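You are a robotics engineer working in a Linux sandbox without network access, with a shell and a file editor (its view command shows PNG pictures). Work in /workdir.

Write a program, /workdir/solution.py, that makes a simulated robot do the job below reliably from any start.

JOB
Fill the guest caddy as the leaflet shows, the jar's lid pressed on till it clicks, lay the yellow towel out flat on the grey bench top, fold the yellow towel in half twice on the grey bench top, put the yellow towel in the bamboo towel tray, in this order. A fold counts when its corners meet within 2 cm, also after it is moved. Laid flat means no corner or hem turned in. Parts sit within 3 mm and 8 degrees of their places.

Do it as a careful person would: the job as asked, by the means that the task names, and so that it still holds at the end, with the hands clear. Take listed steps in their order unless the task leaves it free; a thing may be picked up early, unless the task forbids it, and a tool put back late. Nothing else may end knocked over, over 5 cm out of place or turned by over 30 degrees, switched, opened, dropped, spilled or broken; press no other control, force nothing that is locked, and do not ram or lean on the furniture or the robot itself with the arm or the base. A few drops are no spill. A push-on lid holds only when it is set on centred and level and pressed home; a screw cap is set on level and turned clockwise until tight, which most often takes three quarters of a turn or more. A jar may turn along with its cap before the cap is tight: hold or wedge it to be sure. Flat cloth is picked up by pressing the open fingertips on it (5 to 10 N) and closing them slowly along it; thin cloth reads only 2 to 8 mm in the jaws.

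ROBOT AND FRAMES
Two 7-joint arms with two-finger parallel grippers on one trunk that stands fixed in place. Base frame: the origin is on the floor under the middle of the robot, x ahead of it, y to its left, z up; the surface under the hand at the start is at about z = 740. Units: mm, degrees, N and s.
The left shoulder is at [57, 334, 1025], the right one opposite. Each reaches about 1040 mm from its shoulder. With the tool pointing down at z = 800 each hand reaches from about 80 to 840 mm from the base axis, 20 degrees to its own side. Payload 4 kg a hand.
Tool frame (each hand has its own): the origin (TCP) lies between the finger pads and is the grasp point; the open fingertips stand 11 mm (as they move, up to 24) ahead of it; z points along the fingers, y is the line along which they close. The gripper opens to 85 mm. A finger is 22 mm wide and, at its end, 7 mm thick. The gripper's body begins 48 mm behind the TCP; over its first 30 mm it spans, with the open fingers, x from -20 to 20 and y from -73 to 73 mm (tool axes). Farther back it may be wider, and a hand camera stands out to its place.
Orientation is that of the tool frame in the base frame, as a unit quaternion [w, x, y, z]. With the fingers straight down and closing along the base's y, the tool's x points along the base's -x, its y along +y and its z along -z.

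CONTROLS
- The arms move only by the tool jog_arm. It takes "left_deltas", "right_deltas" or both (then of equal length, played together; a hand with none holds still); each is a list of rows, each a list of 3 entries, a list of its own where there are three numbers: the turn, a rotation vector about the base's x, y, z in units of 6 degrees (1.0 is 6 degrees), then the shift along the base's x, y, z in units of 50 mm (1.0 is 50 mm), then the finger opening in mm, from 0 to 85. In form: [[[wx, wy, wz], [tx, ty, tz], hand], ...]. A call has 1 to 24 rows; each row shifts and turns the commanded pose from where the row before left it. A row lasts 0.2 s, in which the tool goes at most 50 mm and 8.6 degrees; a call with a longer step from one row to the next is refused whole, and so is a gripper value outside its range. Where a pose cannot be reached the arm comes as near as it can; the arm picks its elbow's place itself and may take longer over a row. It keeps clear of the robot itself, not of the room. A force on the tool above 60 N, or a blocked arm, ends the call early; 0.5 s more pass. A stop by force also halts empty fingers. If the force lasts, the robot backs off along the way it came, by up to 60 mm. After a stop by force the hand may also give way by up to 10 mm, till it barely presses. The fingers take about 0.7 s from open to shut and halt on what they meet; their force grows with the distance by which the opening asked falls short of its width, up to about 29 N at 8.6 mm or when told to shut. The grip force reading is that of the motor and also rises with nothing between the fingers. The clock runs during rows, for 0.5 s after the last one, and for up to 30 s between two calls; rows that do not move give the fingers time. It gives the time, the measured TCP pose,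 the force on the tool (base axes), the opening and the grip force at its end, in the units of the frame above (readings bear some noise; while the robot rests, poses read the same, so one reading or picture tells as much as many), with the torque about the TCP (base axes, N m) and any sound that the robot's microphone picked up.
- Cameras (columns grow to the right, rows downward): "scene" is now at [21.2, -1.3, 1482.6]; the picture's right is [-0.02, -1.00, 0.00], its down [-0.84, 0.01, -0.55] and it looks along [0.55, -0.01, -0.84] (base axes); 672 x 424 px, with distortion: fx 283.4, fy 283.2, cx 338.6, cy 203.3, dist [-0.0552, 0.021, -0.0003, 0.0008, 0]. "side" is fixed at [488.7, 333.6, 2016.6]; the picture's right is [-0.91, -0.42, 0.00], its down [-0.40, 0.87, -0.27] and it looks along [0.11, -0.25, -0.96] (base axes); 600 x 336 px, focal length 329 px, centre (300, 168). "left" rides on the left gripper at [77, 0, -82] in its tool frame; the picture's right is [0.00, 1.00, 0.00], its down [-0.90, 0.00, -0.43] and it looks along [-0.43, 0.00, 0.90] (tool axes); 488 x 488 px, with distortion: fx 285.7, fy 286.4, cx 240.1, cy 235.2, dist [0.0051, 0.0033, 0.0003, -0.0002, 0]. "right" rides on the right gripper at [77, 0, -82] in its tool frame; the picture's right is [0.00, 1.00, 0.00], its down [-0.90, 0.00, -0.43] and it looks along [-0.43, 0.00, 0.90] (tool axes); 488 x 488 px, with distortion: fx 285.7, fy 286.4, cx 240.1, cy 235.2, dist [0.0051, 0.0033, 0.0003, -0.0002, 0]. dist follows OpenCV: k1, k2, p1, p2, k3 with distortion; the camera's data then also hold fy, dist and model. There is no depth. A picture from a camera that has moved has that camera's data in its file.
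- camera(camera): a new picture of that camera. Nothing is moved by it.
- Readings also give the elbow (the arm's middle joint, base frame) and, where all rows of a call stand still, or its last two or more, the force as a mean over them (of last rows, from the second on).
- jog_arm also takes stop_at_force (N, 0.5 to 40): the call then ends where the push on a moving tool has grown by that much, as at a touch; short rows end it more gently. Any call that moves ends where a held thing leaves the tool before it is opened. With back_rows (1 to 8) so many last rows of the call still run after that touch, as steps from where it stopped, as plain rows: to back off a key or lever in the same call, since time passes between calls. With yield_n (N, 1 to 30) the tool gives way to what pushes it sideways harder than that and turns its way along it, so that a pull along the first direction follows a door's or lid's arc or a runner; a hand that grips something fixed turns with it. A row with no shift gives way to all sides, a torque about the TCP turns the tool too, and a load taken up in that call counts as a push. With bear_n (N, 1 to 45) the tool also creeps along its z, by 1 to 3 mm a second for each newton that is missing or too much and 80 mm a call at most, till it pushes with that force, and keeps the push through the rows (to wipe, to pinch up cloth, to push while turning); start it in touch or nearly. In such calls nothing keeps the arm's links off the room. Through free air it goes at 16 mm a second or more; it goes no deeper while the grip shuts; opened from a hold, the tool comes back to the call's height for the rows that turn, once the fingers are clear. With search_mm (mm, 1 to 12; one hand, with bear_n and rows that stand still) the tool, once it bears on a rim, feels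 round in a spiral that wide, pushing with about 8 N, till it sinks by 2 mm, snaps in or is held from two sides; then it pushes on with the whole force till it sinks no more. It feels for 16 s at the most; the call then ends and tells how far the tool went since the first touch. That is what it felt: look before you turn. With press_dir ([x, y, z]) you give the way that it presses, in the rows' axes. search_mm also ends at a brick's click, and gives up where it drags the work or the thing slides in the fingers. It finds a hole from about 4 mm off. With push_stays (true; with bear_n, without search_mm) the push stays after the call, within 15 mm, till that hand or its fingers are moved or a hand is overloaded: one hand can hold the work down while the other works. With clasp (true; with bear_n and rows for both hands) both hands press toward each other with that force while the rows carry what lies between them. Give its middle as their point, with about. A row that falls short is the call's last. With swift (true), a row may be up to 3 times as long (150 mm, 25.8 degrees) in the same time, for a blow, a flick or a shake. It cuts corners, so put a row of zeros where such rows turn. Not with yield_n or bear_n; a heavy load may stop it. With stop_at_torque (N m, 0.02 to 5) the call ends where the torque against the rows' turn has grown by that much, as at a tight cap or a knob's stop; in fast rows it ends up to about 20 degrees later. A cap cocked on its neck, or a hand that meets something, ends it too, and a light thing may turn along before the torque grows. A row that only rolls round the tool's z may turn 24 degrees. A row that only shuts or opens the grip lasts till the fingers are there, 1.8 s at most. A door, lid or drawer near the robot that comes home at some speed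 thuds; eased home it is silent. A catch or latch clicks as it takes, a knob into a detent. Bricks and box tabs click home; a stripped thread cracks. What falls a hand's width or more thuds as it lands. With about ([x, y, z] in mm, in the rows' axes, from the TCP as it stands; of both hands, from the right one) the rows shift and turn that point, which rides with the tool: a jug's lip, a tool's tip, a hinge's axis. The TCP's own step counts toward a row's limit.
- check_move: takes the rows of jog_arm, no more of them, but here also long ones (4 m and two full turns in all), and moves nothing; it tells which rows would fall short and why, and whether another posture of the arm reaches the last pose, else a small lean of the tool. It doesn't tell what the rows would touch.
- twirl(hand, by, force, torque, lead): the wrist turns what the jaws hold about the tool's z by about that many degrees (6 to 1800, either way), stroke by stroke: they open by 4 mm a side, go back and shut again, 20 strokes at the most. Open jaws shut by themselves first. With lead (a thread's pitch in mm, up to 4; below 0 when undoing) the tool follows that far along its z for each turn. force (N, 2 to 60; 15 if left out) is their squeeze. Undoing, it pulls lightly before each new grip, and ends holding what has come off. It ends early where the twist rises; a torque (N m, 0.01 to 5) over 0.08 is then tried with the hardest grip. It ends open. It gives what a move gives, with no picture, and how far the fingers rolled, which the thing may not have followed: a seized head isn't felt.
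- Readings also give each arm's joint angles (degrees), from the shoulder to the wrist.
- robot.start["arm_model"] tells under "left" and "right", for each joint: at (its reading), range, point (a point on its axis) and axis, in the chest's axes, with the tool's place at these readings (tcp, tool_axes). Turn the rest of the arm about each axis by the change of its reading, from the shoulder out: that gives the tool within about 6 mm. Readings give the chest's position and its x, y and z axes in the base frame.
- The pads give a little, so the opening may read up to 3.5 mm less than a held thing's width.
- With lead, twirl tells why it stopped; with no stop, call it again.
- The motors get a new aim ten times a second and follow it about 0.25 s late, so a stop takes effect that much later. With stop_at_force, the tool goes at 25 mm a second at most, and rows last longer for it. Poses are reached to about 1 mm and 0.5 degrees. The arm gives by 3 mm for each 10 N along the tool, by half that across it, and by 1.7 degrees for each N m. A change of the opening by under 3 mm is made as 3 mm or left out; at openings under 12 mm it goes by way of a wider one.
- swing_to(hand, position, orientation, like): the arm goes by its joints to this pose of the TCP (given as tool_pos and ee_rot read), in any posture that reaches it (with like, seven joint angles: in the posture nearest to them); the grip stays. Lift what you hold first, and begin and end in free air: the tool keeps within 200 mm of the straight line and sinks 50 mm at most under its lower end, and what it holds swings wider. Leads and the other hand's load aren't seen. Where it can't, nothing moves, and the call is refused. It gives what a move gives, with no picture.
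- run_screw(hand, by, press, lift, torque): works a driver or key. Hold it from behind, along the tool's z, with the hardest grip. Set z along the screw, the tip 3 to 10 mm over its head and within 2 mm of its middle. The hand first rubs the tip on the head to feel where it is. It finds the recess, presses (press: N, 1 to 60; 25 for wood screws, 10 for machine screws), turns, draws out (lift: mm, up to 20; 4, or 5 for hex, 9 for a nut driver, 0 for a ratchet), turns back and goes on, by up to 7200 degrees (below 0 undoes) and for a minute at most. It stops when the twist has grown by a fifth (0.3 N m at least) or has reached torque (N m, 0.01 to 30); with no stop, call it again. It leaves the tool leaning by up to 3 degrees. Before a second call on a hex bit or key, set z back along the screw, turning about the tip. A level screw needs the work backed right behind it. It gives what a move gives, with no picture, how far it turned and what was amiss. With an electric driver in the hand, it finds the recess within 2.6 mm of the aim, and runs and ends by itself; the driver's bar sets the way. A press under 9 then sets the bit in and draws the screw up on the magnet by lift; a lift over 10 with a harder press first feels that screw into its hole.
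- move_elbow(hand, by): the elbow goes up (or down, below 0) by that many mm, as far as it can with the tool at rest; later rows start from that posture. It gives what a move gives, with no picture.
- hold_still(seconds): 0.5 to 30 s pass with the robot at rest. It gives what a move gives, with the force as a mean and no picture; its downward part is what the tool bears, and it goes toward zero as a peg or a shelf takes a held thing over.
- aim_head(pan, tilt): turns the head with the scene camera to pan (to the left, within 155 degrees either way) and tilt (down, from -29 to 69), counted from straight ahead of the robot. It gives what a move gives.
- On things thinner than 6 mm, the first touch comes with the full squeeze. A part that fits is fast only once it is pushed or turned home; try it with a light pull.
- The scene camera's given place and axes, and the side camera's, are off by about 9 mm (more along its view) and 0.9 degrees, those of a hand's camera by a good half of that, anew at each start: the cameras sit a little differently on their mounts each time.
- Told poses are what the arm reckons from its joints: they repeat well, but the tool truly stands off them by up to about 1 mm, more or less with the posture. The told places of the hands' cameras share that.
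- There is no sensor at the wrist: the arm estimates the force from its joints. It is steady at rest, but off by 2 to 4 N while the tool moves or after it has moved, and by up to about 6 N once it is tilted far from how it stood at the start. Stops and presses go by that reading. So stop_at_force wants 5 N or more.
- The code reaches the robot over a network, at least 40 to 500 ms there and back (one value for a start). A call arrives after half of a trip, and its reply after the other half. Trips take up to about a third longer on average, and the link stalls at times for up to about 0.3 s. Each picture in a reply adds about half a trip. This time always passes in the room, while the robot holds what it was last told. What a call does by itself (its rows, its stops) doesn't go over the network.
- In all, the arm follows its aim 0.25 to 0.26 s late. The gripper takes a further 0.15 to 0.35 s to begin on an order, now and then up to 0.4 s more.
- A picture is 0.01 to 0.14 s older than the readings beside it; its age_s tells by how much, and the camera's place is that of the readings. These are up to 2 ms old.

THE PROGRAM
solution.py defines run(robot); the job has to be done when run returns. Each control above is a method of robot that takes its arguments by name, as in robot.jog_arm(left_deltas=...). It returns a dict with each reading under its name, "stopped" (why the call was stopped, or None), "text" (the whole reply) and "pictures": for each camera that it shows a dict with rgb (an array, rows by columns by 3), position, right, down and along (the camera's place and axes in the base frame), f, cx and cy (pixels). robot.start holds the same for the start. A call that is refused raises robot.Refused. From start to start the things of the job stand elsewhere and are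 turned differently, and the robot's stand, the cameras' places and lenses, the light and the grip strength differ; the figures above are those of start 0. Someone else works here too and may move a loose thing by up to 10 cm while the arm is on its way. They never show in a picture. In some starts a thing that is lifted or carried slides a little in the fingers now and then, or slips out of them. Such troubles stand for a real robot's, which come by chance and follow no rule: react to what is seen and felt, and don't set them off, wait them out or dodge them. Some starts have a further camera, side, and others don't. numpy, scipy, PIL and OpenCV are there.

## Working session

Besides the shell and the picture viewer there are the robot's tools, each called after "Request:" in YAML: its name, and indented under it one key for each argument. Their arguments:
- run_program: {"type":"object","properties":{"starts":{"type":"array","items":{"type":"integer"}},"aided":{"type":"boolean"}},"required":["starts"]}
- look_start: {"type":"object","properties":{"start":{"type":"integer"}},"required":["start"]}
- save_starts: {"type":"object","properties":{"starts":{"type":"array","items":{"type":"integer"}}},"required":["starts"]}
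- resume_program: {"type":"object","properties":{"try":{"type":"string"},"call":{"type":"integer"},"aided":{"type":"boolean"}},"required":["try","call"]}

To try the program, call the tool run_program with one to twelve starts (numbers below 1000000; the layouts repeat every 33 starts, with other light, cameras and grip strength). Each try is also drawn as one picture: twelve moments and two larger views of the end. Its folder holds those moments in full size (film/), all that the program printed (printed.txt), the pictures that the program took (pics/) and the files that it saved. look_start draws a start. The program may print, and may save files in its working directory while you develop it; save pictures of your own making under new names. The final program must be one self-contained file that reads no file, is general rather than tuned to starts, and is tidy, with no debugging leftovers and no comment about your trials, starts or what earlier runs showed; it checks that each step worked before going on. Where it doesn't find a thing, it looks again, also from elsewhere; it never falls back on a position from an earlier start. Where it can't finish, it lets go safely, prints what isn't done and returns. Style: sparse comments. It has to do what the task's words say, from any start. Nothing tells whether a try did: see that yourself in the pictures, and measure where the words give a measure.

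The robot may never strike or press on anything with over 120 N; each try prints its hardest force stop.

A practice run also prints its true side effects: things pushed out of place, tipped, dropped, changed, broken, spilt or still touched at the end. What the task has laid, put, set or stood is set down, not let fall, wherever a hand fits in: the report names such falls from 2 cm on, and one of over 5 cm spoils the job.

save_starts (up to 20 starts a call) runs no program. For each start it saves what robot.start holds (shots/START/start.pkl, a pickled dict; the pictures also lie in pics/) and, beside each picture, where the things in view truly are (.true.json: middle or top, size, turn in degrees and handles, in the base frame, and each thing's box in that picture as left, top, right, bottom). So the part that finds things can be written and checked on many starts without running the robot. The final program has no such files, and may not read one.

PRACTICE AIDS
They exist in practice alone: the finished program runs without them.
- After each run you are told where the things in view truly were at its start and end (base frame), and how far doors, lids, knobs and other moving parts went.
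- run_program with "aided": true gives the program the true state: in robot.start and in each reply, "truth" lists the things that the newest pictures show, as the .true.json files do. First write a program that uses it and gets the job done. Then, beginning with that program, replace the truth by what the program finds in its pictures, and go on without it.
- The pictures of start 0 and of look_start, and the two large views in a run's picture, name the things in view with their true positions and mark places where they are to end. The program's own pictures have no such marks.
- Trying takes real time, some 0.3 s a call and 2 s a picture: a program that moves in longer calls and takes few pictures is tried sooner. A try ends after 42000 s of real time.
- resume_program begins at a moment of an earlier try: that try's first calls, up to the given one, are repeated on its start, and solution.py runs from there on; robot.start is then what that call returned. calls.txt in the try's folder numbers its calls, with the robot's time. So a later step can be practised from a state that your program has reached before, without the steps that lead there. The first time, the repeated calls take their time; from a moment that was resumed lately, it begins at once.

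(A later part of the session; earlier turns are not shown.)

Request:
run_program:
  starts: [198,199,200,201,202,203,204,205,210,214,222,230]
  aided: true

```text
start 198: the program ran to its end; ended at 337 s after 131 calls; force stops 0; side effects: none; picture: runs/062_start198/film.png
truly, at the start (base frame, mm): walnut guest caddy middle [597.0, 142.0, 753.0], turned -128.0 degrees; green shampoo bottle middle [738.0, 417.0, 786.0], turned -87.0 degrees; yellow conditioner bottle middle [733.0, 507.0, 786.0], turned -87.0 degrees; blue shower gel bottle middle [740.0, 372.0, 786.0], turned -87.0 degrees; pink body milk bottle middle [735.0, 462.0, 786.0], turned -87.0 degrees; cotton pad jar middle [667.0, 501.0, 769.0], turned -173.0 degrees; white tumbler middle [669.0, 388.0, 785.0], turned -87.0 degrees; guest soap dish middle [532.0, 464.0, 754.0], turned -87.0 degrees; lavender soap bar middle [597.0, 475.0, 758.0], turned -87.0 degrees; wooden jar lid middle [599.0, 385.0, 754.0], turned -87.0 degrees; yellow towel middle [638.0, -74.0, 762.0], its own corners [[625.0, 11.0, 743.0], [557.0, -100.0, 752.0], [550.0, -215.0, 747.0], [670.0, 14.0, 776.0]], 25% lying open; grey bench top top [600.0, -10.0, 740.0], turned -90.0 degrees; bamboo towel tray top [630.0, -450.0, 746.0], turned -90.0 degrees; cream toiletries tray middle [632.0, 432.0, 746.0], turned -87.0 degrees; bamboo towel tray middle [630.0, -450.0, 754.0], turned -90.0 degrees
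truly, at the end (base frame, mm): walnut guest caddy middle [597.0, 142.0, 753.0], turned -128.0 degrees; green shampoo bottle middle [738.0, 417.0, 786.0], turned -87.0 degrees; yellow conditioner bottle middle [733.0, 507.0, 786.0], turned -87.0 degrees; blue shower gel bottle middle [740.0, 372.0, 786.0], turned -87.0 degrees; pink body milk bottle middle [735.0, 462.0, 786.0], turned -87.0 degrees; cotton pad jar middle [667.0, 501.0, 769.0], turned -173.0 degrees; white tumbler middle [669.0, 388.0, 785.0], turned -87.0 degrees; guest soap dish middle [532.0, 464.0, 754.0], turned -87.0 degrees; lavender soap bar middle [597.0, 475.0, 758.0], turned -87.0 degrees; wooden jar lid middle [599.0, 385.0, 754.0], turned -87.0 degrees; yellow towel middle [636.0, -450.0, 761.0], its own corners [[540.0, -381.0, 749.0], [546.0, -474.0, 781.0], [548.0, -408.0, 781.0], [540.0, -371.0, 756.0]], 24% lying open; grey bench top top [600.0, -10.0, 740.0], turned -90.0 degrees; bamboo towel tray top [630.0, -450.0, 746.0], turned -90.0 degrees; bamboo towel tray middle [630.0, -450.0, 754.0], turned -90.0 degrees; cream toiletries tray middle [632.0, 432.0, 746.0], turned -87.0 degrees

start 199: the program ran to its end; ended at 383 s after 131 calls; force stops 0; side effects: none; picture: runs/062_start199/film.png
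truly, at the start (base frame, mm): walnut guest caddy middle [639.0, 139.0, 753.0], turned 8.0 degrees; green shampoo bottle middle [730.0, 423.0, 786.0], turned -87.0 degrees; yellow conditioner bottle middle [725.0, 513.0, 786.0], turned -87.0 degrees; blue shower gel bottle middle [732.0, 378.0, 786.0], turned -87.0 degrees; pink body milk bottle middle [727.0, 468.0, 786.0], turned -87.0 degrees; cotton pad jar middle [656.0, 489.0, 769.0], turned -87.0 degrees; white tumbler middle [661.0, 394.0, 785.0], turned -87.0 degrees; guest soap dish middle [524.0, 470.0, 754.0], turned -87.0 degrees; lavender soap bar middle [589.0, 481.0, 758.0], turned -87.0 degrees; wooden jar lid middle [591.0, 391.0, 754.0], turned -87.0 degrees; yellow towel middle [624.0, -106.0, 762.0], its own corners [[634.0, 0.0, 743.0], [542.0, -96.0, 749.0], [490.0, -200.0, 747.0], [690.0, -43.0, 762.0]], 26% lying open; grey bench top top [600.0, -10.0, 740.0], turned -90.0 degrees; bamboo towel tray top [630.0, -450.0, 746.0], turned -90.0 degrees; cream toiletries tray middle [624.0, 437.0, 746.0], turned -87.0 degrees
truly, at the end (base frame, mm): walnut guest caddy middle [639.0, 139.0, 753.0], turned 8.0 degrees; green shampoo bottle middle [730.0, 423.0, 786.0], turned -87.0 degrees; yellow conditioner bottle middle [725.0, 513.0, 786.0], turned -87.0 degrees; blue shower gel bottle middle [732.0, 378.0, 786.0], turned -87.0 degrees; pink body milk bottle middle [727.0, 468.0, 786.0], turned -87.0 degrees; cotton pad jar middle [656.0, 489.0, 769.0], turned -87.0 degrees; white tumbler middle [661.0, 394.0, 785.0], turned -87.0 degrees; guest soap dish middle [524.0, 470.0, 754.0], turned -87.0 degrees; lavender soap bar middle [589.0, 481.0, 758.0], turned -87.0 degrees; wooden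 jar lid middle [591.0, 391.0, 754.0], turned -87.0 degrees; yellow towel middle [639.0, -449.0, 757.0], its own corners [[540.0, -385.0, 749.0], [546.0, -400.0, 770.0], [546.0, -372.0, 764.0], [540.0, -377.0, 754.0]], 28% lying open; grey bench top top [600.0, -10.0, 740.0], turned -90.0 degrees; bamboo towel tray top [630.0, -450.0, 746.0], turned -90.0 degrees; bamboo towel tray middle [630.0, -450.0, 754.0], turned -90.0 degrees; cream toiletries tray middle [624.0, 437.0, 746.0], turned -87.0 degrees

start 200: the program ran to its end; ended at 409 s after 154 calls; force stops 0; side effects: guest towel is still touched; picture: runs/062_start200/film.png
truly, at the start (base frame, mm): walnut guest caddy middle [603.0, 138.0, 753.0], turned -1.0 degrees; green shampoo bottle middle [726.0, 401.0, 786.0], turned -94.0 degrees; yellow conditioner bottle middle [732.0, 491.0, 786.0], turned -94.0 degrees; blue shower gel bottle middle [723.0, 357.0, 786.0], turned -94.0 degrees; pink body milk bottle middle [729.0, 446.0, 786.0], turned -94.0 degrees; cotton pad jar middle [661.0, 476.0, 769.0], turned -94.0 degrees; white tumbler middle [655.0, 381.0, 785.0], turned -94.0 degrees; guest soap dish middle [528.0, 473.0, 754.0], turned -94.0 degrees; lavender soap bar middle [594.0, 475.0, 758.0], turned -94.0 degrees; wooden jar lid middle [585.0, 386.0, 754.0], turned -94.0 degrees; yellow towel middle [726.0, -122.0, 761.0], its own corners [[673.0, -24.0, 748.0], [654.0, -162.0, 756.0], [656.0, -275.0, 746.0], [750.0, -48.0, 758.0]], 26% lying open; grey bench top top [600.0, -10.0, 740.0], turned -90.0 degrees; bamboo towel tray top [630.0, -450.0, 746.0], turned -90.0 degrees; cream toiletries tray middle [623.0, 428.0, 746.0], turned -94.0 degrees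; bamboo towel tray middle [630.0, -450.0, 754.0], turned -90.0 degrees
truly, at the end (base frame, mm): walnut guest caddy middle [603.0, 138.0, 753.0], turned -1.0 degrees; green shampoo bottle middle [726.0, 401.0, 786.0], turned -94.0 degrees; yellow conditioner bottle middle [732.0, 491.0, 786.0], turned -94.0 degrees; blue shower gel bottle middle [723.0, 357.0, 786.0], turned -94.0 degrees; pink body milk bottle middle [729.0, 446.0, 786.0], turned -94.0 degrees; cotton pad jar middle [661.0, 476.0, 769.0], turned -94.0 degrees; white tumbler middle [655.0, 381.0, 785.0], turned -94.0 degrees; guest soap dish middle [528.0, 473.0, 754.0], turned -94.0 degrees; lavender soap bar middle [594.0, 475.0, 758.0], turned -94.0 degrees; wooden jar lid middle [585.0, 386.0, 754.0], turned -94.0 degrees; yellow towel middle [566.0, -146.0, 746.0], its own corners [[731.0, -294.0, 744.0], [767.0, -20.0, 747.0], [469.0, -215.0, 748.0], [338.0, -224.0, 743.0]], 70% lying open; grey bench top top [600.0, -10.0, 740.0], turned -90.0 degrees; bamboo towel tray top [630.0, -450.0, 746.0], turned -90.0 degrees; guest caddy leaflet middle [888.0, 202.0, 873.0], turned -90.0 degrees; cream toiletries tray middle [623.0, 428.0, 746.0], turned -94.0 degrees; bamboo towel tray middle [630.0, -450.0, 754.0], turned -90.0 degrees
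^^^^
  File "solution.py", line 2105, in _logged
    if r.get('time_s', 0) > CAP: raise RuntimeError('time cap')
                                 ^^^^^^^^^^^^^^^^^^^^^^^^^^^^^^
RuntimeError: time cap

start 201: the program ran to its end; ended at 383 s after 142 calls; force stops 0; side effects: none; picture: runs/062_start201/film.png
truly, at the start (base frame, mm): walnut guest caddy middle [503.0, 121.0, 753.0], turned -66.0 degrees; green shampoo bottle middle [734.0, 358.0, 786.0], turned -88.0 degrees; yellow conditioner bottle middle [731.0, 448.0, 786.0], turned -88.0 degrees; blue shower gel bottle middle [735.0, 313.0, 786.0], turned -88.0 degrees; pink body milk bottle middle [732.0, 403.0, 786.0], turned -88.0 degrees; cotton pad jar middle [673.0, 402.0, 769.0], turned -17.0 degrees; white tumbler middle [665.0, 331.0, 785.0], turned -88.0 degrees; guest soap dish middle [529.0, 410.0, 754.0], turned -88.0 degrees; lavender soap bar middle [595.0, 419.0, 758.0], turned -88.0 degrees; wooden jar lid middle [595.0, 329.0, 754.0], turned -88.0 degrees; yellow towel middle [712.0, -177.0, 762.0], its own corners [[684.0, -70.0, 744.0], [633.0, -192.0, 748.0], [611.0, -315.0, 744.0], [739.0, -98.0, 785.0]], 26% lying open; grey bench top top [600.0, -60.0, 740.0], turned -90.0 degrees; bamboo towel tray top [630.0, -500.0, 746.0], turned -90.0 degrees; cream toiletries tray middle [628.0, 375.0, 746.0], turned -88.0 degrees; guest caddy leaflet middle [888.0, 131.0, 873.0], turned -89.0 degrees
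truly, at the end (base frame, mm): walnut guest caddy middle [503.0, 121.0, 753.0], turned -66.0 degrees; green shampoo bottle middle [734.0, 358.0, 786.0], turned -88.0 degrees; yellow conditioner bottle middle [731.0, 448.0, 786.0], turned -88.0 degrees; blue shower gel bottle middle [735.0, 313.0, 786.0], turned -88.0 degrees; pink body milk bottle middle [732.0, 403.0, 786.0], turned -88.0 degrees; cotton pad jar middle [673.0, 402.0, 769.0], turned -17.0 degrees; white tumbler middle [665.0, 331.0, 785.0], turned -88.0 degrees; guest soap dish middle [529.0, 410.0, 754.0], turned -88.0 degrees; lavender soap bar middle [595.0, 419.0, 758.0], turned -88.0 degrees; wooden jar lid middle [595.0, 329.0, 754.0], turned -88.0 degrees; yellow towel middle [638.0, -504.0, 759.0], its own corners [[541.0, -434.0, 749.0], [545.0, -539.0, 781.0], [551.0, -419.0, 759.0], [548.0, -422.0, 754.0]], 27% lying open; grey bench top top [600.0, -60.0, 740.0], turned -90.0 degrees; bamboo towel tray top [630.0, -500.0, 746.0], turned -90.0 degrees; bamboo towel tray middle [630.0, -500.0, 754.0], turned -90.0 degrees; cream toiletries tray middle [628.0, 375.0, 746.0], turned -88.0 degrees

start 202: the program ran to its end; ended at 362 s after 133 calls; force stops 0; side effects: none; picture: runs/062_start202/film.png
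truly, at the start (base frame, mm): walnut guest caddy middle [569.0, 158.0, 753.0], turned 158.0 degrees; green shampoo bottle middle [729.0, 414.0, 786.0], turned -92.0 degrees; yellow conditioner bottle middle [732.0, 504.0, 786.0], turned -92.0 degrees; blue shower gel bottle middle [728.0, 369.0, 786.0], turned -92.0 degrees; pink body milk bottle middle [731.0, 459.0, 786.0], turned -92.0 degrees; cotton pad jar middle [661.0, 487.0, 769.0], turned -92.0 degrees; white tumbler middle [673.0, 413.0, 785.0], turned -85.0 degrees; guest soap dish middle [528.0, 479.0, 754.0], turned -92.0 degrees; lavender soap bar middle [594.0, 484.0, 758.0], turned -92.0 degrees; wooden jar lid middle [589.0, 394.0, 754.0], turned -92.0 degrees; yellow towel middle [611.0, -77.0, 762.0], its own corners [[554.0, 22.0, 747.0], [543.0, -120.0, 756.0], [542.0, -227.0, 747.0], [637.0, 1.0, 769.0]], 26% lying open; grey bench top top [600.0, -10.0, 740.0], turned -90.0 degrees; bamboo towel tray top [630.0, -450.0, 746.0], turned -90.0 degrees; cream toiletries tray middle [625.0, 438.0, 746.0], turned -92.0 degrees
truly, at the end (base frame, mm): walnut guest caddy middle [569.0, 158.0, 753.0], turned 158.0 degrees; green shampoo bottle middle [729.0, 414.0, 786.0], turned -92.0 degrees; yellow conditioner bottle middle [732.0, 504.0, 786.0], turned -92.0 degrees; blue shower gel bottle middle [728.0, 369.0, 786.0], turned -92.0 degrees; pink body milk bottle middle [731.0, 459.0, 786.0], turned -92.0 degrees; cotton pad jar middle [661.0, 487.0, 769.0], turned -92.0 degrees; white tumbler middle [673.0, 413.0, 785.0], turned -85.0 degrees; guest soap dish middle [528.0, 479.0, 754.0], turned -92.0 degrees; lavender soap bar middle [594.0, 484.0, 758.0], turned -92.0 degrees; wooden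 jar lid middle [589.0, 394.0, 754.0], turned -92.0 degrees; yellow towel middle [642.0, -450.0, 758.0], its own corners [[543.0, -393.0, 749.0], [555.0, -383.0, 767.0], [550.0, -369.0, 763.0], [546.0, -379.0, 758.0]], 28% lying open; grey bench top top [600.0, -10.0, 740.0], turned -90.0 degrees; bamboo towel tray top [630.0, -450.0, 746.0], turned -90.0 degrees; bamboo towel tray middle [630.0, -450.0, 754.0], turned -90.0 degrees; cream toiletries tray middle [625.0, 438.0, 746.0], turned -92.0 degrees

start 203: the program ran to its end; ended at 401 s after 126 calls; force stops 0; side effects: guest towel is still touched; picture: runs/062_start203/film.png
truly, at the start (base frame, mm): walnut guest caddy middle [529.0, 145.0, 753.0], turned -112.0 degrees; green shampoo bottle middle [725.0, 400.0, 786.0], turned -90.0 degrees; yellow conditioner bottle middle [725.0, 490.0, 786.0], turned -90.0 degrees; blue shower gel bottle middle [725.0, 355.0, 786.0], turned -90.0 degrees; pink body milk bottle middle [725.0, 445.0, 786.0], turned -90.0 degrees; cotton pad jar middle [669.0, 443.0, 769.0], turned 75.0 degrees; white tumbler middle [655.0, 375.0, 785.0], turned -90.0 degrees; guest soap dish middle [522.0, 458.0, 754.0], turned -90.0 degrees; lavender soap bar middle [588.0, 465.0, 758.0], turned -90.0 degrees; wooden jar lid middle [585.0, 375.0, 754.0], turned -90.0 degrees; yellow towel middle [615.0, -117.0, 763.0], its own corners [[594.0, 1.0, 743.0], [533.0, -116.0, 754.0], [491.0, -220.0, 746.0], [659.0, -27.0, 766.0]], 26% lying open; grey bench top top [600.0, -10.0, 740.0], turned -90.0 degrees; bamboo towel tray top [630.0, -450.0, 746.0], turned -90.0 degrees; cream toiletries tray middle [620.0, 420.0, 746.0], turned -90.0 degrees;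 guest caddy leaflet middle [886.0, 204.0, 873.0], turned -91.0 degrees; bamboo towel tray middle [630.0, -450.0, 754.0], turned -90.0 degrees
truly, at the end (base frame, mm): walnut guest caddy middle [529.0, 145.0, 753.0], turned -112.0 degrees; green shampoo bottle middle [725.0, 400.0, 786.0], turned -90.0 degrees; yellow conditioner bottle middle [725.0, 490.0, 786.0], turned -90.0 degrees; blue shower gel bottle middle [725.0, 355.0, 786.0], turned -90.0 degrees; pink body milk bottle middle [725.0, 445.0, 786.0], turned -90.0 degrees; cotton pad jar middle [669.0, 443.0, 769.0], turned 75.0 degrees; white tumbler middle [655.0, 375.0, 785.0], turned -90.0 degrees; guest soap dish middle [522.0, 458.0, 754.0], turned -90.0 degrees; lavender soap bar middle [588.0, 465.0, 758.0], turned -90.0 degrees; wooden jar lid middle [585.0, 375.0, 754.0], turned -90.0 degrees; yellow towel middle [332.0, -174.0, 747.0], its own corners [[474.0, -127.0, 748.0], [290.0, 50.0, 754.0], [487.0, -218.0, 743.0], [277.0, -413.0, 744.0]], 55% lying open; grey bench top top [600.0, -10.0, 740.0], turned -90.0 degrees; bamboo towel tray top [630.0, -450.0, 746.0], turned -90.0 degrees; bamboo towel tray middle [630.0, -450.0, 754.0], turned -90.0 degrees
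^^^^
  File "solution.py", line 2105, in _logged
    if r.get('time_s', 0) > CAP: raise RuntimeError('time cap')
                                 ^^^^^^^^^^^^^^^^^^^^^^^^^^^^^^
RuntimeError: time cap

start 204: the program ran to its end; ended at 391 s after 136 calls; force stops 0; side effects: none; picture: runs/062_start204/film.png
truly, at the start (base frame, mm): walnut guest caddy middle [578.0, 163.0, 753.0], turned 163.0 degrees; green shampoo bottle middle [736.0, 409.0, 786.0], turned -85.0 degrees; yellow conditioner bottle middle [728.0, 499.0, 786.0], turned -85.0 degrees; blue shower gel bottle middle [740.0, 364.0, 786.0], turned -85.0 degrees; pink body milk bottle middle [732.0, 454.0, 786.0], turned -85.0 degrees; cotton pad jar middle [660.0, 473.0, 769.0], turned -85.0 degrees; white tumbler middle [668.0, 378.0, 785.0], turned -85.0 degrees; guest soap dish middle [529.0, 450.0, 754.0], turned -85.0 degrees; lavender soap bar middle [594.0, 462.0, 758.0], turned -85.0 degrees; wooden jar lid middle [598.0, 372.0, 754.0], turned -85.0 degrees; yellow towel middle [735.0, -127.0, 761.0], its own corners [[697.0, -27.0, 753.0], [663.0, -150.0, 745.0], [657.0, -274.0, 746.0], [755.0, -40.0, 770.0]], 26% lying open; grey bench top top [600.0, -10.0, 740.0], turned -90.0 degrees; bamboo towel tray top [630.0, -450.0, 746.0], turned -90.0 degrees; cream toiletries tray middle [629.0, 420.0, 746.0], turned -85.0 degrees
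truly, at the end (base frame, mm): walnut guest caddy middle [578.0, 163.0, 753.0], turned 163.0 degrees; green shampoo bottle middle [736.0, 409.0, 786.0], turned -85.0 degrees; yellow conditioner bottle middle [728.0, 499.0, 786.0], turned -85.0 degrees; blue shower gel bottle middle [740.0, 364.0, 786.0], turned -85.0 degrees; pink body milk bottle middle [732.0, 454.0, 786.0], turned -85.0 degrees; cotton pad jar middle [660.0, 473.0, 769.0], turned -85.0 degrees; white tumbler middle [668.0, 378.0, 785.0], turned -85.0 degrees; guest soap dish middle [529.0, 450.0, 754.0], turned -85.0 degrees; lavender soap bar middle [594.0, 462.0, 758.0], turned -85.0 degrees; wooden jar lid middle [598.0, 372.0, 754.0], turned -85.0 degrees; yellow towel middle [645.0, -449.0, 758.0], its own corners [[553.0, -383.0, 749.0], [553.0, -386.0, 772.0], [555.0, -370.0, 762.0], [551.0, -370.0, 756.0]], 27% lying open; grey bench top top [600.0, -10.0, 740.0], turned -90.0 degrees; bamboo towel tray top [630.0, -450.0, 746.0], turned -90.0 degrees; bamboo towel tray middle [630.0, -450.0, 754.0], turned -90.0 degrees; cream toiletries tray middle [629.0, 420.0, 746.0], turned -85.0 degrees

start 205: the program ran to its end; ended at 398 s after 136 calls; force stops 0; side effects: none; picture: runs/062_start205/film.png
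truly, at the start (base frame, mm): walnut guest caddy middle [608.0, 111.0, 753.0], turned -171.0 degrees; green shampoo bottle middle [742.0, 424.0, 786.0], turned -90.0 degrees; yellow conditioner bottle middle [742.0, 514.0, 786.0], turned -90.0 degrees; blue shower gel bottle middle [741.0, 379.0, 786.0], turned -90.0 degrees; pink body milk bottle middle [742.0, 469.0, 786.0], turned -90.0 degrees; cotton pad jar middle [672.0, 495.0, 769.0], turned -90.0 degrees; white tumbler middle [671.0, 400.0, 785.0], turned -90.0 degrees; guest soap dish middle [539.0, 484.0, 754.0], turned -90.0 degrees; lavender soap bar middle [605.0, 490.0, 758.0], turned -90.0 degrees; wooden jar lid middle [601.0, 400.0, 754.0], turned -90.0 degrees; yellow towel middle [739.0, -125.0, 763.0], its own corners [[710.0, -19.0, 752.0], [660.0, -134.0, 752.0], [640.0, -254.0, 747.0], [772.0, -46.0, 780.0]], 26% lying open; grey bench top top [600.0, -10.0, 740.0], turned -90.0 degrees; bamboo towel tray top [630.0, -450.0, 746.0], turned -90.0 degrees; cream toiletries tray middle [637.0, 445.0, 746.0], turned -90.0 degrees; bamboo towel tray middle [630.0, -450.0, 754.0], turned -90.0 degrees
truly, at the end (base frame, mm): walnut guest caddy middle [608.0, 111.0, 753.0], turned -171.0 degrees; green shampoo bottle middle [742.0, 424.0, 786.0], turned -90.0 degrees; yellow conditioner bottle middle [742.0, 514.0, 786.0], turned -90.0 degrees; blue shower gel bottle middle [741.0, 379.0, 786.0], turned -90.0 degrees; pink body milk bottle middle [742.0, 469.0, 786.0], turned -90.0 degrees; cotton pad jar middle [672.0, 495.0, 769.0], turned -90.0 degrees; white tumbler middle [671.0, 400.0, 785.0], turned -90.0 degrees; guest soap dish middle [539.0, 484.0, 754.0], turned -90.0 degrees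; lavender soap bar middle [605.0, 490.0, 758.0], turned -90.0 degrees; wooden jar lid middle [601.0, 400.0, 754.0], turned -90.0 degrees; yellow towel middle [623.0, -448.0, 758.0], its own corners [[518.0, -389.0, 749.0], [543.0, -387.0, 766.0], [536.0, -368.0, 761.0], [516.0, -380.0, 753.0]], 29% lying open; grey bench top top [600.0, -10.0, 740.0], turned -90.0 degrees; bamboo towel tray top [630.0, -450.0, 746.0], turned -90.0 degrees; bamboo towel tray middle [630.0, -450.0, 754.0], turned -90.0 degrees; cream toiletries tray middle [637.0, 445.0, 746.0], turned -90.0 degrees

start 210: the program ran to its end; ended at 352 s after 134 calls; force stops 0; side effects: none; picture: runs/062_start210/film.png
truly, at the start (base frame, mm): walnut guest caddy middle [607.0, 97.0, 753.0], turned -125.0 degrees; green shampoo bottle middle [727.0, 360.0, 786.0], turned -88.0 degrees; yellow conditioner bottle middle [724.0, 450.0, 786.0], turned -88.0 degrees; blue shower gel bottle middle [729.0, 315.0, 786.0], turned -88.0 degrees; pink body milk bottle middle [725.0, 405.0, 786.0], turned -88.0 degrees; cotton pad jar middle [654.0, 427.0, 769.0], turned -88.0 degrees; white tumbler middle [658.0, 332.0, 785.0], turned -88.0 degrees; guest soap dish middle [522.0, 410.0, 754.0], turned -88.0 degrees; lavender soap bar middle [588.0, 420.0, 758.0], turned -88.0 degrees; wooden jar lid middle [588.0, 330.0, 754.0], turned -88.0 degrees; yellow towel middle [692.0, -171.0, 763.0], its own corners [[646.0, -72.0, 744.0], [621.0, -200.0, 746.0], [619.0, -315.0, 746.0], [708.0, -84.0, 789.0]], 25% lying open; grey bench top top [600.0, -60.0, 740.0], turned -90.0 degrees; bamboo towel tray top [630.0, -500.0, 746.0], turned -90.0 degrees; cream toiletries tray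 middle [621.0, 376.0, 746.0], turned -88.0 degrees; guest caddy leaflet middle [888.0, 132.0, 873.0], turned -93.0 degrees
truly, at the end (base frame, mm): walnut guest caddy middle [607.0, 97.0, 753.0], turned -125.0 degrees; green shampoo bottle middle [727.0, 360.0, 786.0], turned -88.0 degrees; yellow conditioner bottle middle [724.0, 450.0, 786.0], turned -88.0 degrees; blue shower gel bottle middle [729.0, 315.0, 786.0], turned -88.0 degrees; pink body milk bottle middle [725.0, 405.0, 786.0], turned -88.0 degrees; cotton pad jar middle [654.0, 427.0, 769.0], turned -88.0 degrees; white tumbler middle [658.0, 332.0, 785.0], turned -88.0 degrees; guest soap dish middle [522.0, 410.0, 754.0], turned -88.0 degrees; lavender soap bar middle [588.0, 420.0, 758.0], turned -88.0 degrees; wooden jar lid middle [588.0, 330.0, 754.0], turned -88.0 degrees; yellow towel middle [640.0, -498.0, 758.0], its own corners [[540.0, -437.0, 749.0], [545.0, -443.0, 763.0], [554.0, -419.0, 762.0], [543.0, -428.0, 762.0]], 27% lying open; grey bench top top [600.0, -60.0, 740.0], turned -90.0 degrees; bamboo towel tray top [630.0, -500.0, 746.0], turned -90.0 degrees; bamboo towel tray middle [630.0, -500.0, 754.0], turned -90.0 degrees; cream toiletries tray middle [621.0, 376.0, 746.0], turned -88.0 degrees

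start 214: the program ran to its end; ended at 334 s after 127 calls; force stops 0; side effects: none; picture: runs/062_start214/film.png
truly, at the start (base frame, mm): walnut guest caddy middle [661.0, 36.0, 753.0], turned -7.0 degrees; green shampoo bottle middle [775.0, 300.0, 786.0], turned -90.0 degrees; yellow conditioner bottle middle [775.0, 390.0, 786.0], turned -90.0 degrees; blue shower gel bottle middle [775.0, 255.0, 786.0], turned -90.0 degrees; pink body milk bottle middle [775.0, 345.0, 786.0], turned -90.0 degrees; cotton pad jar middle [705.0, 370.0, 769.0], turned -90.0 degrees; white tumbler middle [705.0, 275.0, 785.0], turned -90.0 degrees; guest soap dish middle [572.0, 358.0, 754.0], turned -90.0 degrees; lavender soap bar middle [638.0, 365.0, 758.0], turned -90.0 degrees; wooden jar lid middle [635.0, 275.0, 754.0], turned -90.0 degrees; yellow towel middle [690.0, -209.0, 761.0], its own corners [[676.0, -97.0, 746.0], [591.0, -193.0, 759.0], [571.0, -324.0, 746.0], [766.0, -149.0, 763.0]], 26% lying open; grey bench top top [650.0, -110.0, 740.0], turned -90.0 degrees; bamboo towel tray top [680.0, -550.0, 746.0], turned -90.0 degrees; cream toiletries tray middle [670.0, 320.0, 746.0], turned -90.0 degrees
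truly, at the end (base frame, mm): walnut guest caddy middle [661.0, 36.0, 753.0], turned -7.0 degrees; green shampoo bottle middle [775.0, 300.0, 786.0], turned -90.0 degrees; yellow conditioner bottle middle [775.0, 390.0, 786.0], turned -90.0 degrees; blue shower gel bottle middle [775.0, 255.0, 786.0], turned -90.0 degrees; pink body milk bottle middle [775.0, 345.0, 786.0], turned -90.0 degrees; cotton pad jar middle [705.0, 370.0, 769.0], turned -90.0 degrees; white tumbler middle [705.0, 275.0, 785.0], turned -90.0 degrees; guest soap dish middle [572.0, 358.0, 754.0], turned -90.0 degrees; lavender soap bar middle [638.0, 365.0, 758.0], turned -90.0 degrees; wooden jar lid middle [635.0, 275.0, 754.0], turned -90.0 degrees; yellow towel middle [688.0, -550.0, 759.0], its own corners [[589.0, -490.0, 749.0], [596.0, -484.0, 766.0], [600.0, -467.0, 760.0], [589.0, -481.0, 755.0]], 28% lying open; grey bench top top [650.0, -110.0, 740.0], turned -90.0 degrees; bamboo towel tray top [680.0, -550.0, 746.0], turned -90.0 degrees; bamboo towel tray middle [680.0, -550.0, 754.0], turned -90.0 degrees; cream toiletries tray middle [670.0, 320.0, 746.0], turned -90.0 degrees

start 222: the program ran to its end; ended at 363 s after 135 calls; force stops 0; side effects: none; picture: runs/062_start222/film.png
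truly, at the start (base frame, mm): walnut guest caddy middle [612.0, 196.0, 753.0], turned 156.0 degrees; green shampoo bottle middle [722.0, 460.0, 786.0], turned -94.0 degrees; yellow conditioner bottle middle [729.0, 549.0, 786.0], turned -94.0 degrees; blue shower gel bottle middle [719.0, 415.0, 786.0], turned -94.0 degrees; pink body milk bottle middle [725.0, 504.0, 786.0], turned -94.0 degrees; cotton pad jar middle [657.0, 534.0, 769.0], turned -94.0 degrees; white tumbler middle [651.0, 439.0, 785.0], turned -94.0 degrees; guest soap dish middle [524.0, 531.0, 754.0], turned -94.0 degrees; lavender soap bar middle [590.0, 534.0, 758.0], turned -94.0 degrees; wooden jar lid middle [581.0, 444.0, 754.0], turned -94.0 degrees; yellow towel middle [595.0, -55.0, 762.0], its own corners [[536.0, 37.0, 745.0], [525.0, -99.0, 756.0], [544.0, -215.0, 744.0], [601.0, 28.0, 771.0]], 26% lying open; grey bench top top [600.0, 40.0, 740.0], turned -90.0 degrees; bamboo towel tray top [630.0, -400.0, 746.0], turned -90.0 degrees; cream toiletries tray middle [619.0, 487.0, 746.0], turned -94.0 degrees
truly, at the end (base frame, mm): walnut guest caddy middle [612.0, 196.0, 753.0], turned 156.0 degrees; green shampoo bottle middle [722.0, 460.0, 786.0], turned -94.0 degrees; yellow conditioner bottle middle [729.0, 549.0, 786.0], turned -94.0 degrees; blue shower gel bottle middle [719.0, 415.0, 786.0], turned -94.0 degrees; pink body milk bottle middle [725.0, 504.0, 786.0], turned -94.0 degrees; cotton pad jar middle [657.0, 534.0, 769.0], turned -94.0 degrees; white tumbler middle [651.0, 439.0, 785.0], turned -94.0 degrees; guest soap dish middle [524.0, 531.0, 754.0], turned -94.0 degrees; lavender soap bar middle [590.0, 534.0, 758.0], turned -94.0 degrees; wooden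 jar lid middle [581.0, 444.0, 754.0], turned -94.0 degrees; yellow towel middle [632.0, -399.0, 758.0], its own corners [[544.0, -328.0, 749.0], [541.0, -337.0, 768.0], [545.0, -317.0, 763.0], [538.0, -319.0, 754.0]], 28% lying open; grey bench top top [600.0, 40.0, 740.0], turned -90.0 degrees; bamboo towel tray top [630.0, -400.0, 746.0], turned -90.0 degrees; bamboo towel tray middle [630.0, -400.0, 754.0], turned -90.0 degrees; cream toiletries tray middle [619.0, 487.0, 746.0], turned -94.0 degrees

start 230: the program ran to its end; ended at 402 s after 128 calls; force stops 0; side effects: none; picture: runs/062_start230/film.png
truly, at the start (base frame, mm): walnut guest caddy middle [568.0, 220.0, 753.0], turned 15.0 degrees; green shampoo bottle middle [722.0, 507.0, 786.0], turned -92.0 degrees; yellow conditioner bottle middle [725.0, 597.0, 786.0], turned -92.0 degrees; blue shower gel bottle middle [721.0, 462.0, 786.0], turned -92.0 degrees; pink body milk bottle middle [724.0, 552.0, 786.0], turned -92.0 degrees; cotton pad jar middle [654.0, 579.0, 769.0], turned -92.0 degrees; white tumbler middle [652.0, 484.0, 785.0], turned -92.0 degrees; guest soap dish middle [521.0, 571.0, 754.0], turned -92.0 degrees; lavender soap bar middle [587.0, 576.0, 758.0], turned -92.0 degrees; wooden jar lid middle [582.0, 486.0, 754.0], turned -92.0 degrees; yellow towel middle [644.0, 2.0, 763.0], its own corners [[642.0, 108.0, 743.0], [565.0, 6.0, 752.0], [513.0, -101.0, 745.0], [714.0, 50.0, 767.0]], 25% lying open; grey bench top top [600.0, 90.0, 740.0], turned -90.0 degrees; bamboo towel tray top [630.0, -350.0, 746.0], turned -90.0 degrees; cream toiletries tray middle [618.0, 530.0, 746.0], turned -92.0 degrees; bamboo towel tray middle [630.0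, -350.0, 754.0], turned -90.0 degrees
truly, at the end (base frame, mm): walnut guest caddy middle [568.0, 220.0, 753.0], turned 15.0 degrees; green shampoo bottle middle [722.0, 507.0, 786.0], turned -92.0 degrees; yellow conditioner bottle middle [725.0, 597.0, 786.0], turned -92.0 degrees; blue shower gel bottle middle [721.0, 462.0, 786.0], turned -92.0 degrees; pink body milk bottle middle [724.0, 552.0, 786.0], turned -92.0 degrees; cotton pad jar middle [654.0, 579.0, 769.0], turned -92.0 degrees; white tumbler middle [652.0, 484.0, 785.0], turned -92.0 degrees; guest soap dish middle [521.0, 571.0, 754.0], turned -92.0 degrees; lavender soap bar middle [587.0, 576.0, 758.0], turned -92.0 degrees; wooden jar lid middle [582.0, 486.0, 754.0], turned -92.0 degrees; yellow towel middle [544.0, -65.0, 746.0], its own corners [[741.0, 43.0, 746.0], [691.0, -201.0, 745.0], [335.0, -193.0, 743.0], [445.0, 2.0, 743.0]], 78% lying open; grey bench top top [600.0, 90.0, 740.0], turned -90.0 degrees; bamboo towel tray top [630.0, -350.0, 746.0], turned -90.0 degrees; bamboo towel tray middle [630.0, -350.0, 754.0], turned -90.0 degrees; cream toiletries tray middle [618.0, 530.0, 746.0], turned -92.0 degrees
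^^^^
  File "solution.py", line 2105, in _logged
    if r.get('time_s', 0) > CAP: raise RuntimeError('time cap')
                                 ^^^^^^^^^^^^^^^^^^^^^^^^^^^^^^
RuntimeError: time cap
```

```bash
cd /workdir; python3 dev/folds.py 062 | cut -c1-170; grep -h -E "Trouble|leant" runs/062_*/log.txt | cut -c1-100 | sort | uniq -c
```

```text
198|T0 B0|t213|F1 L-11 +7 R -2 +5 w296 [201 303 198 296]|F2 R -7+40 mid +7-74 R1-q +7-70 moved -1-11 sp99 [201 152 203 139]|s105|t103
199|T0 B0|t242|F1 L-13 +6 R -5 +4 w296 [201 300 199 292]|F2 R -3+29 mid -2 -8 R1-q +5 -3 moved -0 -5 sp29 [209 164 189 133]|s29|t28
201|T0 B0|t223|F1 L -9 +7 R -4 +4 w295 [197 302 197 289]|F2 R -5+116 mid +1-51 R1-q -1 -3 moved -3 -6 sp116 [199 159 196 140]|s120|t120
202|T0 B0|t222|F1 L -8+12 R-12+12 w298 [199 298 200 293]|F2 R-14+11 mid +4+10 R1-q -1 +1 moved -5 -8 sp23 [209 155 197 145]|s23|t25
204|T0 B0|t236|F1 L -9+12 R -5+14 w300 [200 309 191 290]|F2 R -3+15 mid +1 -3 R1-q +1-11 moved -4 -7 sp17 [209 161 194 143]|s18|t16
205|T0 B0|t235|F1 L-16 +5 R -7 +4 w296 [201 302 200 292]|F2 R -6+18 mid+13 +5 R1-q+12 +2 moved -5 -8 sp25 [227 140 201 127]|s25|t28
210|T0 B0|t204|F1 L -9 +5 R -2 +6 w298 [200 305 200 291]|F2 R +3+22 mid +6 +1 R1-q+15 +5 moved +1 -3 sp22 [217 155 194 133]|s22|t26
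214|T0 B0|t202|F1 L-15 +4 R -5 +5 w297 [200 300 200 292]|F2 R -8+16 mid -1 +4 R1-q -2 -3 moved -4-13 sp18 [209 163 200 146]|s18|t25
222|T0 B0|t214|F1 L-13 +7 R -6 +7 w297 [200 302 197 294]|F2 R -3+19 mid +3 -4 R1-q +9 +2 moved +1 -1 sp20 [210 156 194 144]|s21|t20
      1   > Trouble stopped in row 16 (right hand): the held thing left the tool; the commanded pose is now 
      1   > Trouble the towel was not held by a corner
```

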